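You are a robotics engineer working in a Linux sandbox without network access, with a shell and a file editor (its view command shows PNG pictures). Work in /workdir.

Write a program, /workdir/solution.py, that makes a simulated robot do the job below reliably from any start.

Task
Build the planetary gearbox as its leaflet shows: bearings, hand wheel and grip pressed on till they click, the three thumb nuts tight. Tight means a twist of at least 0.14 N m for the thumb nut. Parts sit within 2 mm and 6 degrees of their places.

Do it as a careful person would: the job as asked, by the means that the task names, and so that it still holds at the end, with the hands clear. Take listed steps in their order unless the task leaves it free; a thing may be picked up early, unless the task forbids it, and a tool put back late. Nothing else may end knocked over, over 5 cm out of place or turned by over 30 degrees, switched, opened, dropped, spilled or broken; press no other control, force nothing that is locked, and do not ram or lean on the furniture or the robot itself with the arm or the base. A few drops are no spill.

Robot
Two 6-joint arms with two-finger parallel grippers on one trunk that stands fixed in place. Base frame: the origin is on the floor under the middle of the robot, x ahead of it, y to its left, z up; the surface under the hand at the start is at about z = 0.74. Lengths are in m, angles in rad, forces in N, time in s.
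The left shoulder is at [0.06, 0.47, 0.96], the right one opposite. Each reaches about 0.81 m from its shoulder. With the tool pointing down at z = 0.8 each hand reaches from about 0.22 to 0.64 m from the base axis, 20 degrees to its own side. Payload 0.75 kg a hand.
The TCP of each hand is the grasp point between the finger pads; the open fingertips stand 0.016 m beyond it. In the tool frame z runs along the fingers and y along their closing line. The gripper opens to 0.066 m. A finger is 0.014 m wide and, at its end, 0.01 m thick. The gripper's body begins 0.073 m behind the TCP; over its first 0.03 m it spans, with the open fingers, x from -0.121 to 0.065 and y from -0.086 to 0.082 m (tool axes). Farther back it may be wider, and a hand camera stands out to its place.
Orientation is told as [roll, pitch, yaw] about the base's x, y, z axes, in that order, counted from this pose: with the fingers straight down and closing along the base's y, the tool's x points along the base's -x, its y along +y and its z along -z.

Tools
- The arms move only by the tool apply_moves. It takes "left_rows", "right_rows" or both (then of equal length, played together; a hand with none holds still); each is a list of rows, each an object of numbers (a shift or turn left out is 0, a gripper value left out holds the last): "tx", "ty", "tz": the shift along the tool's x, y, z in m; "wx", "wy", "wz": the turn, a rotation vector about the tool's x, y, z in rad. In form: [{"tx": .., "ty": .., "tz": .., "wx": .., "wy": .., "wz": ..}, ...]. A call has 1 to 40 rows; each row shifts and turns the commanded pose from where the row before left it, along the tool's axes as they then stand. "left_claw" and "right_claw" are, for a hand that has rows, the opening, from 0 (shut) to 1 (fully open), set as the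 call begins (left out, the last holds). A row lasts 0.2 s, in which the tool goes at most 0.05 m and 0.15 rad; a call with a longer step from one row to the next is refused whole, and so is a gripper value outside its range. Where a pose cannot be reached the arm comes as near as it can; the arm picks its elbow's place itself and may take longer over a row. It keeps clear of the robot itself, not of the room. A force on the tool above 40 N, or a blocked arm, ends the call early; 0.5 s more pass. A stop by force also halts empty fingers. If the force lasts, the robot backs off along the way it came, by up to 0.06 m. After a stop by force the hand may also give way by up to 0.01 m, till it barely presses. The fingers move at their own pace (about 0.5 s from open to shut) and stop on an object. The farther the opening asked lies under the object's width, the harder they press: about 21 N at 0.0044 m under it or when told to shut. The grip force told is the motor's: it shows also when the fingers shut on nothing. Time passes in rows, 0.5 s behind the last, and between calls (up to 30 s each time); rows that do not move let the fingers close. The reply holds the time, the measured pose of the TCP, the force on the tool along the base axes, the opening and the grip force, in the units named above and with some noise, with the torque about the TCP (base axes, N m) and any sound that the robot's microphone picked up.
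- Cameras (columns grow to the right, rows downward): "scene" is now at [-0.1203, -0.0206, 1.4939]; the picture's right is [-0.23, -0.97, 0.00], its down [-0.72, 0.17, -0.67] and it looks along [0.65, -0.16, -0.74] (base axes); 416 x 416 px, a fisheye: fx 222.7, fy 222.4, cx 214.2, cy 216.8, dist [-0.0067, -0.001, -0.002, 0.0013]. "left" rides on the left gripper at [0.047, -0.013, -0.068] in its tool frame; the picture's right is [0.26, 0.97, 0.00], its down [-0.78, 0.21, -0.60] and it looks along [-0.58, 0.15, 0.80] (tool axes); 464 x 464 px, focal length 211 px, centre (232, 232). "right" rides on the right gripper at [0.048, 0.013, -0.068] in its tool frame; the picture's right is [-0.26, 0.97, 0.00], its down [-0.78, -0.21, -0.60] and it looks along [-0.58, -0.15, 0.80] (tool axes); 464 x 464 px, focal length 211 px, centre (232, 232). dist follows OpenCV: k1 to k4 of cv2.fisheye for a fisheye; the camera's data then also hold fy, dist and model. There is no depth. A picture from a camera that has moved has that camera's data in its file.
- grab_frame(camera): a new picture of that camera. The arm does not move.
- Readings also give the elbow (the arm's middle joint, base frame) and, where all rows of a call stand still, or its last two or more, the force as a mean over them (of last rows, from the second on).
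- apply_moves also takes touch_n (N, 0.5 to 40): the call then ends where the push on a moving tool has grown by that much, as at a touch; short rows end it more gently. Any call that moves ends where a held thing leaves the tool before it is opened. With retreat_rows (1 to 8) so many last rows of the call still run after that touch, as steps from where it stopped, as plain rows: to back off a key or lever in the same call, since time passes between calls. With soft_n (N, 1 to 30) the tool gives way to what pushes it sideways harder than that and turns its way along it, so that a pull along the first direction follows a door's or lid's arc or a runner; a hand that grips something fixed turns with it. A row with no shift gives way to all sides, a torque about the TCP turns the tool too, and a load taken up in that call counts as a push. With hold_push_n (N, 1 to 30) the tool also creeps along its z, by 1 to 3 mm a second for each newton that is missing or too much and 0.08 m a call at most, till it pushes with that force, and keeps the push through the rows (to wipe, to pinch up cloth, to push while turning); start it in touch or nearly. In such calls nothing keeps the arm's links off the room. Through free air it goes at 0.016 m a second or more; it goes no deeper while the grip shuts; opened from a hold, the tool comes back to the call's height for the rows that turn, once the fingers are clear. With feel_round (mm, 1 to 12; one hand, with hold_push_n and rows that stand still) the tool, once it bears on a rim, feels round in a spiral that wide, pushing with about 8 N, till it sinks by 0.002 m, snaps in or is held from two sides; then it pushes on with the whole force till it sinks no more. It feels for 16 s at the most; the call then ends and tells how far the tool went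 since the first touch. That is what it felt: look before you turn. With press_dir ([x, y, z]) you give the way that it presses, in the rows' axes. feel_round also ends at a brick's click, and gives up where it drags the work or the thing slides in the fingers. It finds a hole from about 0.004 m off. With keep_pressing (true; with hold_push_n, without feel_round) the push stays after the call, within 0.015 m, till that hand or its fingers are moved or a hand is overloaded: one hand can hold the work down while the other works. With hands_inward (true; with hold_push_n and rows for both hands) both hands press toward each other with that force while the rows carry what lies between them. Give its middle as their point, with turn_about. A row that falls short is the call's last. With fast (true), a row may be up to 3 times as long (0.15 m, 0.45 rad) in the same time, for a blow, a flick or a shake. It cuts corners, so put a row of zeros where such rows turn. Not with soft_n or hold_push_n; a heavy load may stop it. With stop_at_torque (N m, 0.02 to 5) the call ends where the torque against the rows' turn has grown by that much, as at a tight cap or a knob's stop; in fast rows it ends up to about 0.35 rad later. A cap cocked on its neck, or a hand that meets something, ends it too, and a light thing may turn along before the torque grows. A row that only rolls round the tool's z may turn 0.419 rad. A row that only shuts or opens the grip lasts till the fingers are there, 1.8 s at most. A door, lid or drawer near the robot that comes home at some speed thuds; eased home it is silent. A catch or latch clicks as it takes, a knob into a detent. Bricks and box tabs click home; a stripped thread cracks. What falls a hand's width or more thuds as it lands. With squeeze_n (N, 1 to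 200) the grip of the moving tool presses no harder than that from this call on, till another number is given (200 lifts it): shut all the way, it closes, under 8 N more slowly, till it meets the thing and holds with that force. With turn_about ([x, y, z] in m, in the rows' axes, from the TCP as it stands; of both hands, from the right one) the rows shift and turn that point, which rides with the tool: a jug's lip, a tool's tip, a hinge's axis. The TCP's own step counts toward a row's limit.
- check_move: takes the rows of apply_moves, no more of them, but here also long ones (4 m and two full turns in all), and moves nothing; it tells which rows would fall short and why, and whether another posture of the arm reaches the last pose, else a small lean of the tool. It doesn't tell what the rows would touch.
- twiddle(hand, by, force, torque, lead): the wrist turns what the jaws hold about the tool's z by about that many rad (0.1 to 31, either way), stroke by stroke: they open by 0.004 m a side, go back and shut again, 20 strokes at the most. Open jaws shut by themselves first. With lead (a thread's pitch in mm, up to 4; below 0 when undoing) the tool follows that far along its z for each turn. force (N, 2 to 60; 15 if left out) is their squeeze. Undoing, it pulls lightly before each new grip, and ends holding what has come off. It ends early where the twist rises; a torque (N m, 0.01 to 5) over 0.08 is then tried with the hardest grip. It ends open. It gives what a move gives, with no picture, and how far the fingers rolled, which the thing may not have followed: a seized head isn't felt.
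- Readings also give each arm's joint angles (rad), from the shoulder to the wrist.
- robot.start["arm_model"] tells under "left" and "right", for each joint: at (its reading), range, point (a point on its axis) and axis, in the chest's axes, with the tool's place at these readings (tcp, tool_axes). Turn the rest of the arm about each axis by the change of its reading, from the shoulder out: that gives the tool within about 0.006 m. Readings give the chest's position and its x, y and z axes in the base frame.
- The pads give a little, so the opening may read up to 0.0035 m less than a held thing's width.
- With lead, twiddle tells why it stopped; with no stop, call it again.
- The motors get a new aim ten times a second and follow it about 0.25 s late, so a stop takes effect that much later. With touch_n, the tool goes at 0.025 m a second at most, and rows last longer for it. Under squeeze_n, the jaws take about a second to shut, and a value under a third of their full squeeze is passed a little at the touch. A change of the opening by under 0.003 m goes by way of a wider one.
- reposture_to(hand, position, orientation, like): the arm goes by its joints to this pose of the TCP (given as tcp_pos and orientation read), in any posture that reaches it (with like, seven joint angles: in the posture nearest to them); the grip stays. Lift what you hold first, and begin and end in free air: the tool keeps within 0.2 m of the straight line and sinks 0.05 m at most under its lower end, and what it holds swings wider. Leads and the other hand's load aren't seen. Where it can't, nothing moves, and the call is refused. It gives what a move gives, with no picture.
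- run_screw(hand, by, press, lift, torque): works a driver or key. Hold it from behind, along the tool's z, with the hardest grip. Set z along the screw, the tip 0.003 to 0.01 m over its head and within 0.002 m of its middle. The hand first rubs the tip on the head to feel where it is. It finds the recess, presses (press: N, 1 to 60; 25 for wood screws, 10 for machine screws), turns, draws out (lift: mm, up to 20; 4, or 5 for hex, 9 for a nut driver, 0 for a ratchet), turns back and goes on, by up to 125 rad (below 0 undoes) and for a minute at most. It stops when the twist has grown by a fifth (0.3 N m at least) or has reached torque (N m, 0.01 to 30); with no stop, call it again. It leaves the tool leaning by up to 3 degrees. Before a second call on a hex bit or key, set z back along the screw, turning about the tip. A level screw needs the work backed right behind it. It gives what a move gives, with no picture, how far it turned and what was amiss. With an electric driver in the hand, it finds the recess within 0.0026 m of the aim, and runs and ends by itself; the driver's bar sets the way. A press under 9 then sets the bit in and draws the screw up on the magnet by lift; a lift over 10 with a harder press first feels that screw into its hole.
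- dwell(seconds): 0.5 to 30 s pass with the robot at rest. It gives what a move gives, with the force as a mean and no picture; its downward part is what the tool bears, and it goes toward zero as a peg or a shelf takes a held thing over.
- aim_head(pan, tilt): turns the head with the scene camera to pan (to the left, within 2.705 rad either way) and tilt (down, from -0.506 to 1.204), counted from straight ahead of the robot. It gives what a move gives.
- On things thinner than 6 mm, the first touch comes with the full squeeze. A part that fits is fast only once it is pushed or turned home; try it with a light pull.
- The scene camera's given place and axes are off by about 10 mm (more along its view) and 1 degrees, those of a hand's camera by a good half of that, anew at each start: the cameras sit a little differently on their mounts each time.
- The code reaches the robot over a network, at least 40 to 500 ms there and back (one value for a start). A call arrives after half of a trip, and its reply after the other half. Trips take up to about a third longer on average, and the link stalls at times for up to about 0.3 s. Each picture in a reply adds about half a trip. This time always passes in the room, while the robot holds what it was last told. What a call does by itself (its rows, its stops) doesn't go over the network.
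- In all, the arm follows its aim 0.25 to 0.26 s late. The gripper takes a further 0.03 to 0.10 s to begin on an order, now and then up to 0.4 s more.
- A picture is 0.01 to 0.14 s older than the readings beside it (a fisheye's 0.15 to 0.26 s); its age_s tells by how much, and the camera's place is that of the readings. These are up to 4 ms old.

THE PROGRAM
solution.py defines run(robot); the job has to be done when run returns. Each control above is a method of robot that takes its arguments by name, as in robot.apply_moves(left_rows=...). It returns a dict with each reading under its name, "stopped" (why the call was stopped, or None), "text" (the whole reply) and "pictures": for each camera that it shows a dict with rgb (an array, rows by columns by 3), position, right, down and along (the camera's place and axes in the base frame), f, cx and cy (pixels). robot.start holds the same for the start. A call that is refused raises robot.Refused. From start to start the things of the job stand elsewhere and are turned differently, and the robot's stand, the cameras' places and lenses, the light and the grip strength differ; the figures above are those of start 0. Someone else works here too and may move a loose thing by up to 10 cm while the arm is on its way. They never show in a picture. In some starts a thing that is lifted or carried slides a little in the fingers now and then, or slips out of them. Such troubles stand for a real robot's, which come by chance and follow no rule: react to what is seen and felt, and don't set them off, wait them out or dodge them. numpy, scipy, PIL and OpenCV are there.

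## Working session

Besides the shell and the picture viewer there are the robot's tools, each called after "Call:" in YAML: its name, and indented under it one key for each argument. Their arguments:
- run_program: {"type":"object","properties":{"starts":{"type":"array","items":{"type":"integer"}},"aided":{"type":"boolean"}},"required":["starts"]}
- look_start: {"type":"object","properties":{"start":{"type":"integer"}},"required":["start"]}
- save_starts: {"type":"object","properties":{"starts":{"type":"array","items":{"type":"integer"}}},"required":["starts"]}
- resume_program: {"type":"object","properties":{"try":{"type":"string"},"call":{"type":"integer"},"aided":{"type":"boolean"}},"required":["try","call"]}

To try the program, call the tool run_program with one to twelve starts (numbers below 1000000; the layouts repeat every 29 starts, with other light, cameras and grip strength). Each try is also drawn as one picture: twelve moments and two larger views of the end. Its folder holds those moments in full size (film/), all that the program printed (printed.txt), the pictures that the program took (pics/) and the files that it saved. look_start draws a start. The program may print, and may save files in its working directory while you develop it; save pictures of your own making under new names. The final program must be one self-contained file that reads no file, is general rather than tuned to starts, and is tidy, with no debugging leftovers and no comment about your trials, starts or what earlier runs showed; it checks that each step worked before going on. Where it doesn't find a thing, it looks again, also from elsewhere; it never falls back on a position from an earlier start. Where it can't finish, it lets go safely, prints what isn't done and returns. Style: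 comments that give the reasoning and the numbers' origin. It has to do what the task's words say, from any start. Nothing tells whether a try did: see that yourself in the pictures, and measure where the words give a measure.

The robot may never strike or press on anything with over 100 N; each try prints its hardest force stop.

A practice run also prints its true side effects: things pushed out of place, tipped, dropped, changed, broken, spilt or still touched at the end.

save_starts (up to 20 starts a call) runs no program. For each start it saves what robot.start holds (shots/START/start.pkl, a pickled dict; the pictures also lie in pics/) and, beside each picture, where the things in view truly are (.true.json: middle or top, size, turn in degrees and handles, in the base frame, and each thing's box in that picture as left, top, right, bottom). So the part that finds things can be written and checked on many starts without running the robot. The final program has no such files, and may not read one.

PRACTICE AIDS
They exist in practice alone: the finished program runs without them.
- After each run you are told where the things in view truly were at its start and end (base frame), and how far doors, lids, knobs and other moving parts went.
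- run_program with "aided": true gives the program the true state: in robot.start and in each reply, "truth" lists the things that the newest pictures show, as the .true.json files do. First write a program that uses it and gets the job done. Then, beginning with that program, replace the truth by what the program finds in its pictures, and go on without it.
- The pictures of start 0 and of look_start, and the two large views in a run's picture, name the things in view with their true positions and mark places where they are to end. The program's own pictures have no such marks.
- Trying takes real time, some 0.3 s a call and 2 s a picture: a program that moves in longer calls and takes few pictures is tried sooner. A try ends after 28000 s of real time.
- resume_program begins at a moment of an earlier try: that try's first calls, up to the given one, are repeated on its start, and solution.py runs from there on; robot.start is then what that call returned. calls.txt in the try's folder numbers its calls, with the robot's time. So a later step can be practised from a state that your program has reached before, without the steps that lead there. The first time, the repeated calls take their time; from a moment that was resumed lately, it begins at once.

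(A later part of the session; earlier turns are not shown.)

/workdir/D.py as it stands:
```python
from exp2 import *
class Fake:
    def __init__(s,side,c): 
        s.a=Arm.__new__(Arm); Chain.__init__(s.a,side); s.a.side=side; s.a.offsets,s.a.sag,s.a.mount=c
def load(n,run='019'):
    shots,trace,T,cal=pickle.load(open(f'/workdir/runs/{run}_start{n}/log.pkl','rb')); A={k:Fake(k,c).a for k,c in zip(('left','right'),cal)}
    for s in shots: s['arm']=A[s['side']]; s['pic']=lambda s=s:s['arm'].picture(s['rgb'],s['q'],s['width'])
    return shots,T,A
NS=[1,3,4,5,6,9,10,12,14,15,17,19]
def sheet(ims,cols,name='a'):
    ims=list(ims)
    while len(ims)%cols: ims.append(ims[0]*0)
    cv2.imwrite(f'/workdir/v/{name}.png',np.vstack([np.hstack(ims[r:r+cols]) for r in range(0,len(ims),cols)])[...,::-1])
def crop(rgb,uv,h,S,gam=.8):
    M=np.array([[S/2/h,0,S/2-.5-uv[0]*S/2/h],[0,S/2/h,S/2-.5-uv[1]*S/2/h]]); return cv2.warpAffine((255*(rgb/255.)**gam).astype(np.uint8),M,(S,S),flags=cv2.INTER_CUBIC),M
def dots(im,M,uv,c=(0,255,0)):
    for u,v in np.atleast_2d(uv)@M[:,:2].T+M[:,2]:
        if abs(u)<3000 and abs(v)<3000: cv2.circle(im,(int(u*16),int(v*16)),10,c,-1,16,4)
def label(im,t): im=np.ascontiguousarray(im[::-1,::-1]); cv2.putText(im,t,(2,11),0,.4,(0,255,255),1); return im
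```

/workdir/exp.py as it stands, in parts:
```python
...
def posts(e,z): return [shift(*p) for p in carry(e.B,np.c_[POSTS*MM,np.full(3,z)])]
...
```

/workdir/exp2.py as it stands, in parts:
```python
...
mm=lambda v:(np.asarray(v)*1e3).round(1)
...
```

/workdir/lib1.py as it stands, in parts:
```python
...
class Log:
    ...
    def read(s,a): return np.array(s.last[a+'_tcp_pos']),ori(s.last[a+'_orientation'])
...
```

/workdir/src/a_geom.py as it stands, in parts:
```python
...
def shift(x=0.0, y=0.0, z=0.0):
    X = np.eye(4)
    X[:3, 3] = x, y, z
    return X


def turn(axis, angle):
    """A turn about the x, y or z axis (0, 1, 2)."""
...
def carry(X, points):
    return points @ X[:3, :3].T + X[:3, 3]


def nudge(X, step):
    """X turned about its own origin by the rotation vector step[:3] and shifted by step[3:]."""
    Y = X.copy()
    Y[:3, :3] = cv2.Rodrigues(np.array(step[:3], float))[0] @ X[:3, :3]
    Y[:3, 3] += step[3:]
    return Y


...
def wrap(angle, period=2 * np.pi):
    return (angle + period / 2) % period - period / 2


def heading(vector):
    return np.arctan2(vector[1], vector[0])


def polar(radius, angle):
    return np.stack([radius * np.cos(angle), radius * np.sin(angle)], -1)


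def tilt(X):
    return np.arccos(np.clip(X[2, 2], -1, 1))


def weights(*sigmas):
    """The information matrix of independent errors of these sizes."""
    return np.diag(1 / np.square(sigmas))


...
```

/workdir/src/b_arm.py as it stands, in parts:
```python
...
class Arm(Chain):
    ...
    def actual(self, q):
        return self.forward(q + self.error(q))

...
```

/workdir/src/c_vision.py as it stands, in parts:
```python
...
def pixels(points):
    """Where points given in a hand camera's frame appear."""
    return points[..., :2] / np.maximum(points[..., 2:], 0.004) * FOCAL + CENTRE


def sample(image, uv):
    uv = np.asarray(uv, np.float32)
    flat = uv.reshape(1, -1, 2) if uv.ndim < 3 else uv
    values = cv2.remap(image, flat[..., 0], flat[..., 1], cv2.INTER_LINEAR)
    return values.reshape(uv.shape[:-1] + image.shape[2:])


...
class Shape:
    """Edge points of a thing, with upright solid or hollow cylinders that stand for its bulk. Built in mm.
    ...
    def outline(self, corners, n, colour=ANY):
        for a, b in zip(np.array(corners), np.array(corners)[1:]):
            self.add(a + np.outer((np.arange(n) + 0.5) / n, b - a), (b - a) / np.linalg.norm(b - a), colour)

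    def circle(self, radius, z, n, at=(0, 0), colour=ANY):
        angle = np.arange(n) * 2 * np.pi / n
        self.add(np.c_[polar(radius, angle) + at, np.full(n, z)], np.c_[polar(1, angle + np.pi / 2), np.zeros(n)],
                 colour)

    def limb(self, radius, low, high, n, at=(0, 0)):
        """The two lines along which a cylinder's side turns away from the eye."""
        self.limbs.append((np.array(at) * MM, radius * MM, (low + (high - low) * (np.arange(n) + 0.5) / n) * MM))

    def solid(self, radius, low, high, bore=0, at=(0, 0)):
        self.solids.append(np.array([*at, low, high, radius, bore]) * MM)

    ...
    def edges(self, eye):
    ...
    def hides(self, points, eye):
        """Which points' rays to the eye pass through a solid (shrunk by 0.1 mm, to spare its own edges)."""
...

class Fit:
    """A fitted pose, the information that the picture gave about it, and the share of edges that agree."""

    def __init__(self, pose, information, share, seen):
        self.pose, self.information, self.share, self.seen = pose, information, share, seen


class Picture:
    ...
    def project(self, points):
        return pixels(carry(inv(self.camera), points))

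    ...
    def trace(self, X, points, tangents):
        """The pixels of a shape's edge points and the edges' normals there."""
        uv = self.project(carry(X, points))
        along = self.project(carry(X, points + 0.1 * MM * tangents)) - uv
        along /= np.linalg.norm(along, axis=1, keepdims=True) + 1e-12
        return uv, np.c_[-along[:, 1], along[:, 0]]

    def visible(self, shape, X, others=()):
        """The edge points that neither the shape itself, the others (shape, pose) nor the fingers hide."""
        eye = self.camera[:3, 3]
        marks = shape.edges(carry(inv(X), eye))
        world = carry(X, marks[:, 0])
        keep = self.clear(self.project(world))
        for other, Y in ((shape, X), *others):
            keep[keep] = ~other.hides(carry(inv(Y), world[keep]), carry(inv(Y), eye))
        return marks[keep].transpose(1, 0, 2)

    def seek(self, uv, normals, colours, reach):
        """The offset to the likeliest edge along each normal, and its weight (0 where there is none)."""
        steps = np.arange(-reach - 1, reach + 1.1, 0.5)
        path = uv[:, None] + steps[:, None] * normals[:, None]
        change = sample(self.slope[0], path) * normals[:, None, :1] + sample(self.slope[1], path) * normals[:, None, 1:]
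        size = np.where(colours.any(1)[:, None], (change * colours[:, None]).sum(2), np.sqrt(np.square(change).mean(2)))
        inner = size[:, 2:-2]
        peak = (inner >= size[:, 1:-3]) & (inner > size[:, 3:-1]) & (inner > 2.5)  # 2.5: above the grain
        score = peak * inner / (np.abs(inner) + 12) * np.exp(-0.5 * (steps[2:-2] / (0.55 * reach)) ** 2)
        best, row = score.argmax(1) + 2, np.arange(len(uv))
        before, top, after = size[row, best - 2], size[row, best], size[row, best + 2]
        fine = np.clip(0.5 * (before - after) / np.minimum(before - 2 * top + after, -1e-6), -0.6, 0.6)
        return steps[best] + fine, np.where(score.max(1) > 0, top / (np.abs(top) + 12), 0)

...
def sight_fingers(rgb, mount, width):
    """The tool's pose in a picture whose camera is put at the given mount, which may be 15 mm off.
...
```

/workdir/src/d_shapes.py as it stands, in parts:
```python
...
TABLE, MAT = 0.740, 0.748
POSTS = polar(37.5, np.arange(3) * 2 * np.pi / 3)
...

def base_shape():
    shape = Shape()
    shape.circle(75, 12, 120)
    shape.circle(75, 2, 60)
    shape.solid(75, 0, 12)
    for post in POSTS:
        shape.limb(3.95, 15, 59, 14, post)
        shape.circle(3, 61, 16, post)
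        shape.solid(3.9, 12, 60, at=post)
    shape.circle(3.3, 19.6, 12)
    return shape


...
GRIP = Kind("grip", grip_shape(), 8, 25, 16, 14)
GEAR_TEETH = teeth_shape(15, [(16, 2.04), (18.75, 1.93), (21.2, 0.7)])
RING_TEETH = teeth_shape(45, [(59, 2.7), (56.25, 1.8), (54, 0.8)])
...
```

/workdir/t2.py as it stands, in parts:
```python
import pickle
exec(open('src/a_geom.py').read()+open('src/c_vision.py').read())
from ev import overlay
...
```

View /workdir/v/a.png

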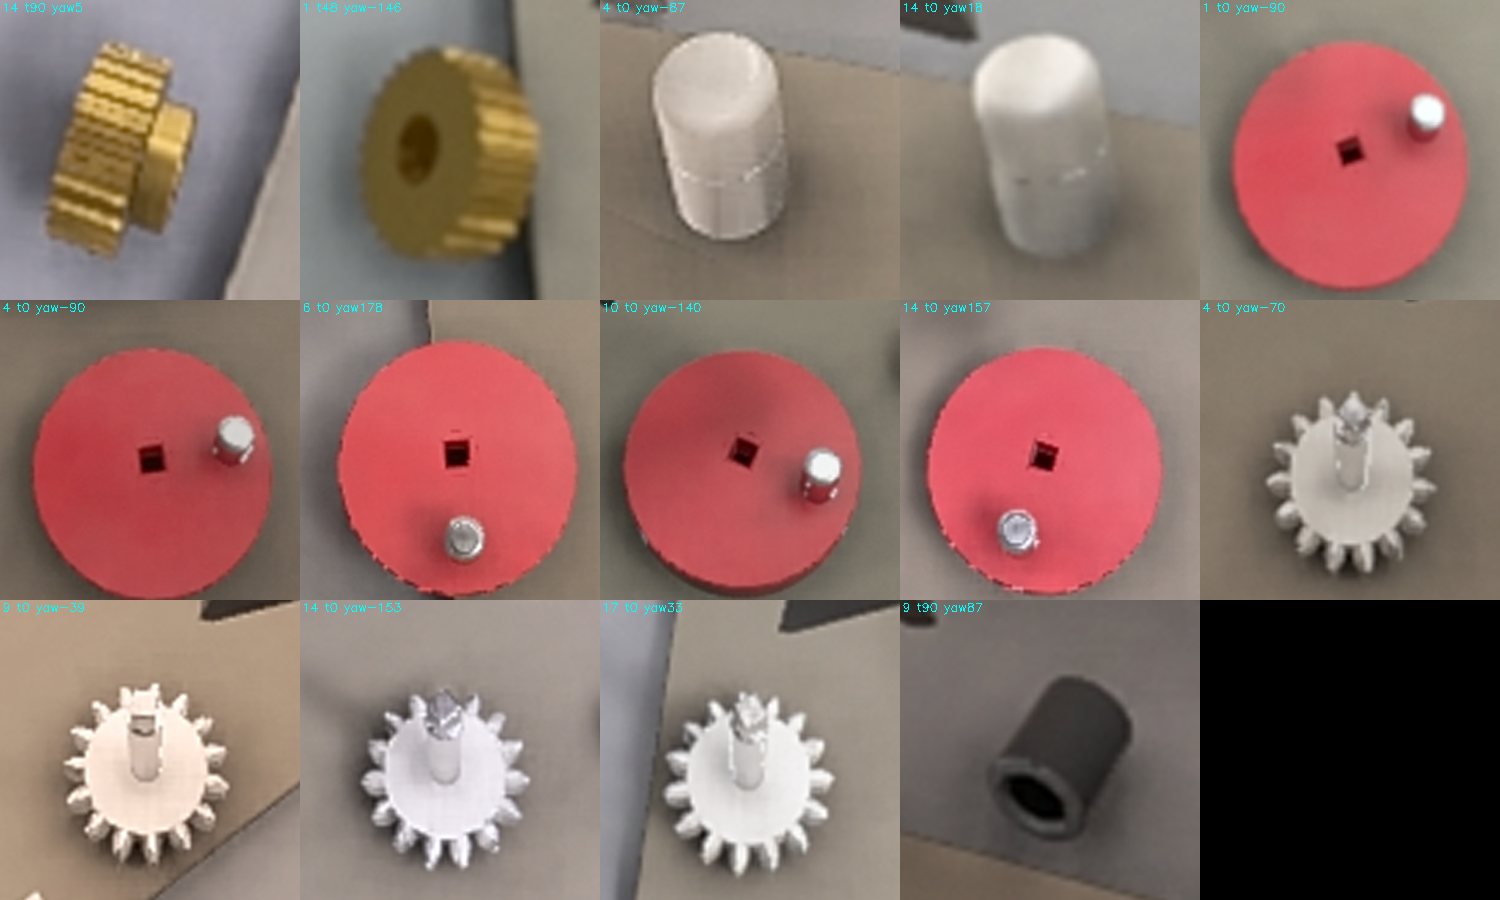

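```bash
cd /workdir && sed -n '/^def snap_in/,/^def [a-z]/p;/^def leave/,/^def [a-z]/p' exp.py; grep -n "snap\|bearing" runs/017_start58/out.txt | cut -c1-200 | head -20
python3 - <<'E'
s=open('src/c_vision.py').read()
s=s.replace('''        change = sample(self.slope[0], path) * normals[:, None, :1] + sample(self.slope[1], path) * normals[:, None, 1:]
        size = np.where(colours.any(1)[:, None], (change * colours[:, None]).sum(2), np.sqrt(np.square(change).mean(2)))
''','''        size = self.contrast(path, normals[:, None], colours[:, None])
''')
s=s.replace('''    def seek(self''','''    def contrast(self, uv, normals, colours):
        """How much the picture changes per pixel across edges at these places."""
        change = sample(self.slope[0], uv) * normals[..., :1] + sample(self.slope[1], uv) * normals[..., 1:]
        return np.where(colours.any(-1), (change * colours).sum(-1), np.sqrt(np.square(change).mean(-1)))

    def search(self, shape, poses, shifts, keep, others=()):
        """Try every pose at every shift, and return the few that have the most contrast under their edges."""
        eye, scores = self.camera[:3, 3], []
        for X in poses:
            points, tangents, colours = unhidden(shape, X, eye, others).transpose(1, 0, 2)
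            uv = self.project(carry(X, points) + shifts[:, None])
            size, clear = self.contrast(uv, self.trace(X, points, tangents)[1], colours), self.clear(uv)
            scores.append((clear * size / (np.abs(size) + 6)).sum(1) / (clear.sum(1) + 15))
        scores, found = np.array(scores), []
        for _ in range(keep):
            pose, best = np.unravel_index(scores.argmax(), scores.shape)
            scores[pose, np.linalg.norm(shifts - shifts[best], axis=1) < 3 * MM] = -np.inf
            found.append(shift(*shifts[best]) @ poses[pose])
        return found

    def seek(self''')
old=s[s.index("    def visible(self"):s.index("    def contrast(self")]
s=s.replace(old,'''    def visible(self, shape, X, others=()):
        marks = unhidden(shape, X, self.camera[:3, 3], others)
        return marks[self.clear(self.project(carry(X, marks[:, 0])))].transpose(1, 0, 2)

''')
s=s.replace('''class Fit:''','''def unhidden(shape, X, eye, others):
    """The marks of a shape at X that neither it nor the others (shape, pose) hide from the eye."""
    marks = shape.edges(carry(inv(X), eye))
    for other, Y in ((shape, X), *others):
        marks = marks[~other.hides(carry(inv(Y) @ X, marks[:, 0]), carry(inv(Y), eye))]
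    return marks


def lattice(reach, step, axes):
    """Shifts on a regular grid along these axes (rows)."""
    steps = np.arange(-round(reach / step), round(reach / step) + 1) * step
    return np.stack(np.meshgrid(*[steps] * len(axes)), -1).reshape(-1, len(axes)) @ axes


class Fit:''')
open('src/c_vision.py','w').write(s)
E
cat > t_base.py <<'E'
from D import *
E
cat > src/e_calib.py <<'E'


# ---------------------------------------------------------------- the table from above

CELL = 1.5 * MM
GROUND = np.dstack(np.mgrid[0.2:0.76:CELL, -0.56:0.7:CELL])  # as much of the table as the arms reach
LEVEL = np.eye(3)[:2]


def overhead(picture, height):
    """The picture's log colours as they fall on a level plane, and which cells it shows from within 0.42 m."""
    points = np.dstack([GROUND, np.full(GROUND.shape[:2], height)])
    uv = picture.project(points)
    seen = picture.clear(uv) & (np.square(points - picture.camera[:3, 3]).sum(2) < 0.42 ** 2)
    return np.log(sample(picture.smooth, uv) + 4), seen


def tint(logs):
    """Brightness, red over green and blue over green."""
    return logs @ np.array([[1 / 3, 1, 0], [1 / 3, -1, -1], [1 / 3, 0, 1]], np.float32)


def correlate(image, kernel):
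    return cv2.filter2D(image.astype(np.float32), -1, kernel.astype(np.float32), borderType=cv2.BORDER_CONSTANT)


def spot_base(picture):
    """How much the picture shows a dark, even disc of the base's size on a warmer ground, and where."""
    logs, seen = (image[::3, ::3] for image in overhead(picture, MAT + 0.012))
    out = np.hypot(*np.mgrid[-23:24, -23:24]) * 3 * CELL
    disc, around = out < 0.06, (out > 0.085) & (out < 0.103)
    light, red, blue = tint(logs).transpose(2, 0, 1)
    cold = 2 * (blue - red) - light

    def mean(image, kernel):
        return correlate(image * seen, kernel) / (correlate(seen, kernel) + 1)

    spread = np.sqrt(np.abs(mean(cold ** 2, disc) - mean(cold, disc) ** 2))
    shown = np.minimum(correlate(seen, disc) / disc.sum(), correlate(seen, around) / around.sum())
    score = (mean(cold, disc) - mean(cold, around) - spread) * (shown > 0.5) * shown
    return score.max(), GROUND[::3, ::3][np.unravel_index(score.argmax(), score.shape)]


# ---------------------------------------------------------------- calibration

def root(information, floor):
    """The matrix that scales a pose's error to unit size, given its information and a floor under its spread."""
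    spread = np.linalg.inv(information + weights(1, 1, 1, 0.1, 0.1, 0.1)) + np.diag(np.square(floor))
    return np.linalg.cholesky(np.linalg.inv(spread)).T


def calibrate(arms, fingers, sightings, base):
    """Fit both arms' joint offsets, sag and camera mounts, and the base's place, to all sightings.

    fingers: for each arm, the camera's pose that a Fit of its fingers began from, and that Fit.
    sightings: (arm, joint readings, the camera's pose then assumed, the Fit of the base)."""
    mounts = [inv(fit.pose) @ mount for mount, fit in fingers]
    finger_scales = [root(fit.information, [0.004] * 3 + [0.4 * MM] * 3) for _, fit in fingers]
    scales = [root(fit.information, [0.003] * 3 + [0.4 * MM] * 3) for *_, fit in sightings]
    spread = np.r_[np.tile([0.04] * 6 + [0.02] * 2 + [0.03] * 3 + [0.01] * 3, 2), 1, 1, 1]

    def apply(x):
        for arm, mount, part in zip(arms, mounts, x[:28].reshape(2, 14)):
            arm.offsets, arm.sag, arm.mount = part[:6], part[6:8], nudge(np.eye(4), part[8:]) @ mount
        return nudge(base, [0, 0, x[28], x[29], x[30], 0])

    def misses(x):
        place = apply(x)
        parts = [scale @ gap(mount @ inv(arm.mount), fit.pose)
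                 for arm, (mount, fit), scale in zip(arms, fingers, finger_scales)]
        parts += [scale @ gap(camera @ inv(arm.actual(q) @ arm.mount) @ place, fit.pose)
                  for (arm, q, camera, fit), scale in zip(sightings, scales)]
        return np.r_[np.concatenate(parts), x / spread]

    result = least_squares(misses, np.zeros(31), x_scale=0.01, loss="soft_l1", f_scale=2, ftol=1e-3)
    return apply(result.x), np.sqrt(np.square(result.fun[12:-31].reshape(-1, 6)).mean(1))


def sight_base(picture, X):
    """Fit the base, which an uncalibrated camera may see 0.2 rad and a tenth of its distance from X.

    Its rim is sought first, as a step from dark to bright, and then the turn of its posts."""
    grey = np.log(cv2.GaussianBlur(picture.smooth.mean(2), (0, 0), 1.5) + 10)
    slope = [cv2.Scharr(grey, -1, *order) / 32 * (picture.covered == 0) for order in ((1, 0), (0, 1))]
    rim, seen = RIM.marks[:120:2], inv(picture.camera) @ X
    normals = picture.trace(X, rim[:, 0], rim[:, 1])[1]
    aims = np.arange(-0.22, 0.22, 0.009)
    turns = np.array([turn(0, a) @ turn(1, b) for a in aims for b in aims])
    tries = np.vstack([turns @ shift(*(k * seen[:3, 3])) @ seen for k in np.arange(-3, 4) * 0.035])
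    uv = pixels(rim[:, 0] @ tries[:, :3, :3].transpose(0, 2, 1) + tries[:, None, :3, 3])
    score = np.clip(sample(slope[0], uv) * normals[:, 0] + sample(slope[1], uv) * normals[:, 1], -0.02, 0.06).sum(1)
    X = shift(*(picture.camera @ tries[score.argmax()] - X)[:3, 3]) @ X
    trust = weights(0.06, 0.06, 0.1, 0.02, 0.02, 0.02)
    X = picture.fit(RIM, X, trust, (12, 8, 6, 4, 3)).pose
    spun = [X @ turn(2, spin) for spin in np.arange(-12, 12) * np.pi / 36]
    return max((picture.fit(BASE, Y, trust, (5, 4, 3, 2, 2)) for Y in picture.search(BASE, spun, lattice(0, 1, LEVEL), 4)),
               key=lambda fit: fit.share)


def measure_arms(arms, shots, fingers, base):
    """Calibrate on pictures of the base: (arm, rgb, joint readings, opening). Returns the base's pose, or None
    if the pictures do not agree on one."""
    pictures = [arm.picture(*shot) for arm, *shot in shots]
    fits = [sight_base(picture, base) for picture in pictures]
    yaw = np.angle(sum(fit.share ** 4 * np.exp(3j * heading(fit.pose[:, 0])) for fit in fits)) / 3
    base = shift(*base[:3, 3]) @ turn(2, yaw)
    for fit in fits:  # the base looks the same after a third of a turn
        off = wrap(heading(fit.pose[:, 0]) - yaw)
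        fit.pose = fit.pose @ turn(2, wrap(off, 2 * np.pi / 3) - off)
        fit.share *= abs(wrap(off, 2 * np.pi / 3)) < 0.25
    for again in (True, True, False):
        used = [(arm, q, picture.camera, fit) for (arm, _, q, _), picture, fit in zip(shots, pictures, fits)
                if fit.share > 0.6]
        if len(used) < len(shots) / 2:
            return None
        base, misses = calibrate(arms, fingers, used, base)
        if again:
            pictures = [arm.picture(*shot) for arm, *shot in shots]
            fits = [picture.fit(BASE, base, weights(0.015, 0.015, 0.015, 0.005, 0.005, 0.005), (5, 4, 3, 2, 2))
                    for picture in pictures]
    agree = [sighting[0] for sighting, miss in zip(used, misses) if miss < 3.5]
    return base if min(agree.count(arm) for arm in arms) >= 5 else None
E
python3 - <<'E'
s=open('src/d_shapes.py').read()
old=s[s.index("def base_shape"):s.index("    for post in POSTS:\n        shape.limb(3.95, 15")]
s=s.replace(old,'''def rim_shape():
    shape = Shape()
    shape.circle(75, 12, 120)
    shape.circle(75, 2, 60)
    shape.solid(75, 0, 12)
    return shape


def base_shape():
    shape = rim_shape()
''')
s=s.replace("GEAR_TEETH = ","RIM, BASE = rim_shape(), base_shape()\nGEAR_TEETH = ")
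open('src/d_shapes.py','w').write(s)
E
cat > t_base.py <<'E'
from D import *
def nominal(n,run='019'):
    shots,T,A=load(n,run)
    for side,a in A.items():
        a.offsets=np.zeros(6); a.sag=np.zeros(2); a.mount=next(s['mount'] for s in shots if s['side']==side)
    return shots,T,A
if __name__=='__main__':
  out={}
  for n in map(int,sys.argv[1:]) if sys.argv[1:] else NS:
    shots,T,A=nominal(n); t0=time.time(); b=[t for t in T if t['name']=='gearbox base'][0]; F=[]; d=[]
    for side,a in A.items():
        m=a.mount; f4=sight_fingers(np.mean([s['rgb'] for s in shots if s['side']==side and s['tag']=='survey'],0),m,.066)
        f=sight_fingers(np.mean([s['rgb'] for s in shots if s['side']==side and s['tag'] in('survey','cal')],0),m,.066); F.append((m,f)); a.mount=inv(f4.pose)@m; d.append((round(f4.share,2),round(f.share,2),round(np.linalg.norm(gap(f.pose,f4.pose)[3:])*1e3,1)))
    c=sorted([spot_base(s['pic']()) for s in shots if s['tag']=='survey'],key=lambda c:-c[0]); t1=time.time()
    B=measure_arms(list(A.values()),[(s['arm'],s['rgb'],s['q'],.066) for s in shots if s['tag']=='cal'],F,shift(*c[0][1],MAT))
    print(n,d,[(round(float(x),2),int(np.linalg.norm(p-b['centre'][:2])*1e3)) for x,p in c[:5]],None if B is None else (mm(B[:2,3]-b['centre'][:2]),round(wrap(np.degrees(heading(B[:,0]))-b['yaw']-90,120),1)),'t %.1f %.1f'%(t1-t0,time.time()-t1))
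    out[n]=(B,[(a.offsets,a.sag,a.mount) for a in A.values()])
  pickle.dump(out,open('cal019.pkl','wb'))
E
python3 t_base.py 2>&1 | sed 's/np.float64//g'
```

```text
def leave(e,a,t,P,w,tag=''):
    a.grip(w,2); T0=a.tool; e.show(a,t['name'],P[:3,3],tag+' open'); a.rise(.06); print('   rise',gap(a.tool,T0)*1e3); e.show(a,t['name'],P[:3,3],tag+' left'); refresh(e,t,P[:3,3])
import dims
SH={'three':dims.carrier([15.3,10.5,7.3,11.3,4.5,5,4,10]),'wheel':dims.wheel([27,10,3,17,3.8,22,3])}
def carry_to(e,a,t,H,Y,P,top,off=(0,0),tag='',gap_=.011):
def snap_in(e,a,t,P,X,top,w,force=12,narrow=.0115):
    a.grip(w,2); e.show(a,t['name'],P[:3,3],'open'); z=top+a.tool[2,3]-carry(a.tool,np.array([[-7,0,16],[9.3,0,16]])*MM)[:,2].min()
    Z=X.copy(); Z[2,3]=z+.012; a.follow([Z]); a.grip(narrow,2); a.lower(z+.003); print('   before press',gap(X,a.tool)*1e3)
    e.push(a,force,8); e.show(a,t['name'],P[:3,3],'pressed')
def use(e,a):
65:plan bearing right pitch 0.2 0.0059999999999999975 0.005000000000000002
66:207 bearing hover ([0.407, -0.202, 0.758], -89.0, 0) tool [ 408.7 -203.   794.6] w 0.0346
67:210 bearing shut ([0.407, -0.203, 0.759], -90.0, 0) tool [ 409.1 -202.5  770.5] w 0.0207
69:212 bearing lifted ([0.409, -0.203, 0.807], -90.0, 0) tool [ 410.4 -201.7  818.5] w 0.0207
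71:220 bearing above ([0.305, 0.092, 0.825], -90.0, 0) tool [306.1  93.2 836.5] w 0.0207
78:  [232] apply_moves None ['heard: snap']
81:235 bearing open ([0.305, 0.092, 0.772], -89.0, 0) tool [307.4  94.6 793.8] w 0.0196
83:237 bearing left ([0.305, 0.092, 0.772], -89.0, 0) tool [305.5  93.4 847.2] w 0.0196
85:plan bearing right pitch 0.30000000000000004 0.0059999999999999975 0.0006056597895267553
86:243 bearing hover ([0.406, -0.146, 0.758], -89.0, 0) tool [ 405.8 -145.8  793.5] w 0.0334
87:246 bearing shut ([0.406, -0.146, 0.759], -90.0, 1) tool [ 405.9 -147.1  771.8] w 0.0205
89:248 bearing lifted ([0.406, -0.146, 0.807], -90.0, 1) tool [ 405.7 -146.8  819.5] w 0.0205
91:254 bearing above ([0.37, 0.09, 0.823], -43.0, 0) tool [369.4  89.6 836.1] w 0.0205
98:  [266] apply_moves None ['heard: snap']
101:269 bearing open ([0.369, 0.091, 0.772], -41.0, 0) tool [371.2  92.7 795.1] w 0.0203
103:271 bearing left ([0.369, 0.091, 0.772], -41.0, 0) tool [371.3  91.4 846.6] w 0.0203
105:plan bearing left pitch 0.4 0.0059999999999999975 0.005400000000000002
106:281 bearing hover ([0.406, -0.09, 0.758], -89.0, 0) tool [403.8 -88.4 794.4] w 0.0334
107:284 bearing shut ([0.405, -0.091, 0.759], -89.0, 3) tool [405.  -88.7 771.5] w 0.0208
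109:286 bearing lifted ([0.406, -0.09, 0.81], -89.0, 3) tool [404.9 -87.8 821.3] w 0.0208
1 [((1.0), (1.0), (0.0)), ((1.0), (1.0), (0.0))] [(0.55, 17), (0.25, 295), (0.18, 190), (0.03, 631), (0.02, 653)] (array([ 0.8, -0.8]), (-0.9)) t 4.6 16.5
3 [((1.0), (1.0), (0.0)), ((1.0), (1.0), (0.0))] [(0.49, 17), (0.14, 319), (0.13, 30), (0.09, 218), (0.08, 299)] (array([-4.8, -2.4]), (-0.7)) t 3.7 18.3
4 [((1.0), (1.0), (0.0)), ((0.99), (1.0), (0.0))] [(0.64, 28), (0.44, 15), (0.41, 25), (0.37, 39), (0.35, 356)] (array([6.7, 2.1]), (0.8)) t 4.2 21.7
5 [((1.0), (1.0), (0.1)), ((1.0), (1.0), (0.0))] [(0.53, 6), (0.11, 296), (0.06, 552), (0.06, 283), (0.04, 391)] (array([-6.2,  0.7]), (0.2)) t 3.8 18.6
6 [((1.0), (1.0), (0.0)), ((1.0), (1.0), (0.0))] [(0.46, 44), (0.38, 17), (0.12, 374), (0.0, 658), (0.0, 658)] (array([ 2.5, -1.4]), (0.3)) t 3.6 20.2
9 [((1.0), (1.0), (0.0)), ((0.98), (1.0), (0.1))] [(0.5, 2), (0.42, 25), (0.31, 38), (0.11, 304), (0.06, 254)] (array([ 2.3, -4.3]), (-0.0)) t 3.8 20.5
10 [((0.99), (1.0), (0.1)), ((1.0), (1.0), (0.0))] [(0.63, 10), (0.39, 28), (0.23, 25), (0.17, 337), (0.0, 637)] (array([-5.4,  0.8]), (-0.1)) t 4.3 16.6
12 [((1.0), (1.0), (0.0)), ((1.0), (1.0), (0.0))] [(0.44, 29), (0.24, 24), (0.1, 343), (0.08, 238), (0.04, 603)] (array([3.7, 3.2]), (0.2)) t 3.9 16.9
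14 [((1.0), (1.0), (0.0)), ((1.0), (1.0), (0.1))] [(0.67, 18), (0.4, 21), (0.33, 466), (0.3, 309), (0.24, 474)] None t 3.4 16.9
15 [((1.0), (1.0), (0.0)), ((1.0), (1.0), (0.1))] [(0.53, 14), (0.21, 271), (0.04, 424), (0.01, 674), (-0.0, 787)] (array([ 5.7, -1.8]), (-0.2)) t 3.5 13.3
17 [((0.96), (1.0), (0.0)), ((1.0), (1.0), (0.0))] [(0.88, 12), (0.46, 10), (0.43, 18), (0.39, 347), (0.26, 576)] (array([-1.9,  0.1]), (0.1)) t 3.8 16.4
19 [((1.0), (1.0), (0.0)), ((1.0), (1.0), (0.0))] [(0.75, 4), (0.49, 27), (0.45, 18), (0.26, 31), (0.25, 371)] (array([ 1.8, -0.8]), (0.1)) t 4.3 17.6
```

```bash
cd /workdir && cat > t2.py <<'E'
from t_base import *
n=int(sys.argv[1]); shots,T,A=nominal(n); b=[t for t in T if t['name']=='gearbox base'][0]; ims=[]
for side,a in A.items():
    f=sight_fingers(np.mean([s['rgb'] for s in shots if s['side']==side and s['tag']=='survey'],0),a.mount,.066); a.mount=inv(f.pose)@a.mount
for s in shots:
    if s['tag']=='cal':
        p=s['pic'](); B=shift(*b['centre'][:2],MAT); f=sight_base(p,B); im,M=crop(s['rgb'],p.project(B[:3,3]),130,220); dots(im,M,p.project(carry(f.pose,p.visible(BASE,f.pose)[0]))); dots(im,M,p.project(carry(B,RIM.marks[:120:4,0])),(255,0,0))
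        ims.append(label(im,'%.2f yaw %.0f tilt %.0f'%(f.share,wrap(np.degrees(heading(f.pose[:,0]))-b['yaw']-90,120),np.degrees(tilt(f.pose)))))
sheet(ims,6)
E
python3 t2.py 14
```

```text
(no output)
```

View /workdir/v/a.png

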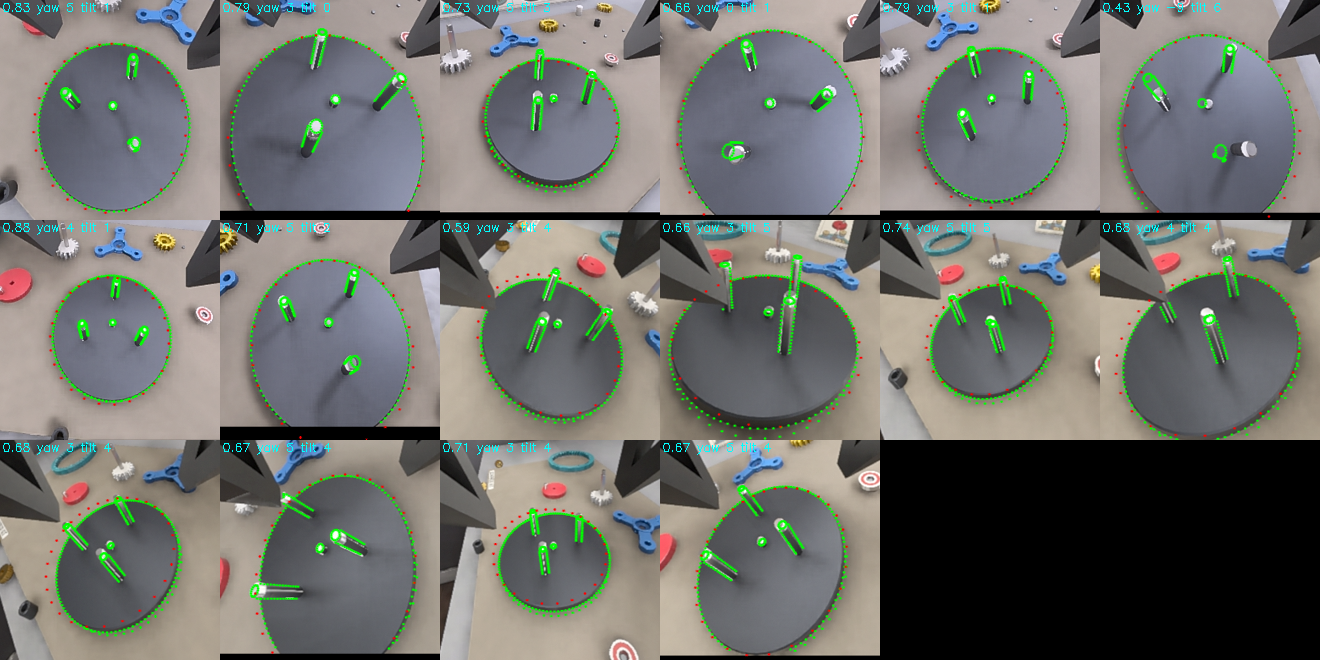

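```bash
cd /workdir && python3 - <<'E'
s=open('src/e_calib.py').read()
old=s[s.index("    rim, seen = RIM.marks"):s.index("    aims = np")]
s=s.replace(old,'''    outline, seen, angle = Shape(), inv(picture.camera) @ X, np.arange(72) * np.pi / 36
    facing = polar(1, angle) @ inv(seen)[:2, 3] > 0.075  # there the outline is the rim's foot, elsewhere its top
    outline.add(np.c_[polar(75, angle), np.where(facing, 1, 12)], np.c_[polar(1, angle + np.pi / 2), 0 * angle], BRIGHT)
    rim = outline.marks
    normals = picture.trace(X, rim[:, 0], rim[:, 1])[1]
''')
s=s.replace("picture.fit(RIM, X","picture.fit(outline, X").replace("np.arange(-0.22, 0.22, 0.009)","np.arange(-0.22, 0.22, 0.011)")
s=s.replace('''    return max((picture.fit(BASE, Y, trust, (5, 4, 3, 2, 2)) for Y in picture.search(BASE, spun, lattice(0, 1, LEVEL), 4)),
               key=lambda fit: fit.share)''','''    return max((picture.fit(BASE, Y, trust, (8, 6, 4, 3, 2, 2)) for Y in picture.search(BASE, spun, STILL, 3)),
               key=lambda fit: fit.share)''')
s=s.replace("LEVEL = np.eye(3)[:2]","LEVEL, STILL = np.eye(3)[:2], np.zeros((1, 3))")
open('src/e_calib.py','w').write(s)
s=open('src/d_shapes.py').read()
s=s.replace('''def rim_shape():''','''def base_shape():''').replace('''    return shape


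def base_shape():
    shape = rim_shape()
''','').replace("RIM, BASE = rim_shape(), base_shape()","BASE = base_shape()")
open('src/d_shapes.py','w').write(s)
E
sed -i 's/RIM.marks/BASE.marks/' t2.py; export OMP_NUM_THREADS=1 OPENBLAS_NUM_THREADS=1; python3 t_base.py 2>&1 | sed 's/np.float64//g' | sed 's/\[(.*)\] //'
```

```text
1 (array([ 0.8, -0.8]), (-0.9)) t 4.2 15.4
3 (array([-4.8, -2.4]), (-0.7)) t 3.6 15.5
4 (array([6.5, 2.3]), (0.8)) t 3.4 18.9
5 (array([-5.4,  1.1]), (0.4)) t 3.6 17.1
6 (array([ 2.3, -1.5]), (0.3)) t 3.3 19.4
9 (array([ 2.3, -4.2]), (-0.0)) t 3.6 13.2
10 (array([-5.4,  0.8]), (-0.1)) t 2.8 11.6
12 (array([3.7, 3.2]), (0.2)) t 2.5 12.7
14 (array([-3.6,  5.8]), (0.3)) t 3.0 14.7
15 (array([ 5.7, -1.8]), (-0.2)) t 5.5 16.7
17 (array([-1.7,  0.2]), (0.1)) t 4.5 16.3
19 (array([ 1.7, -0.7]), (0.1)) t 3.2 16.3
```

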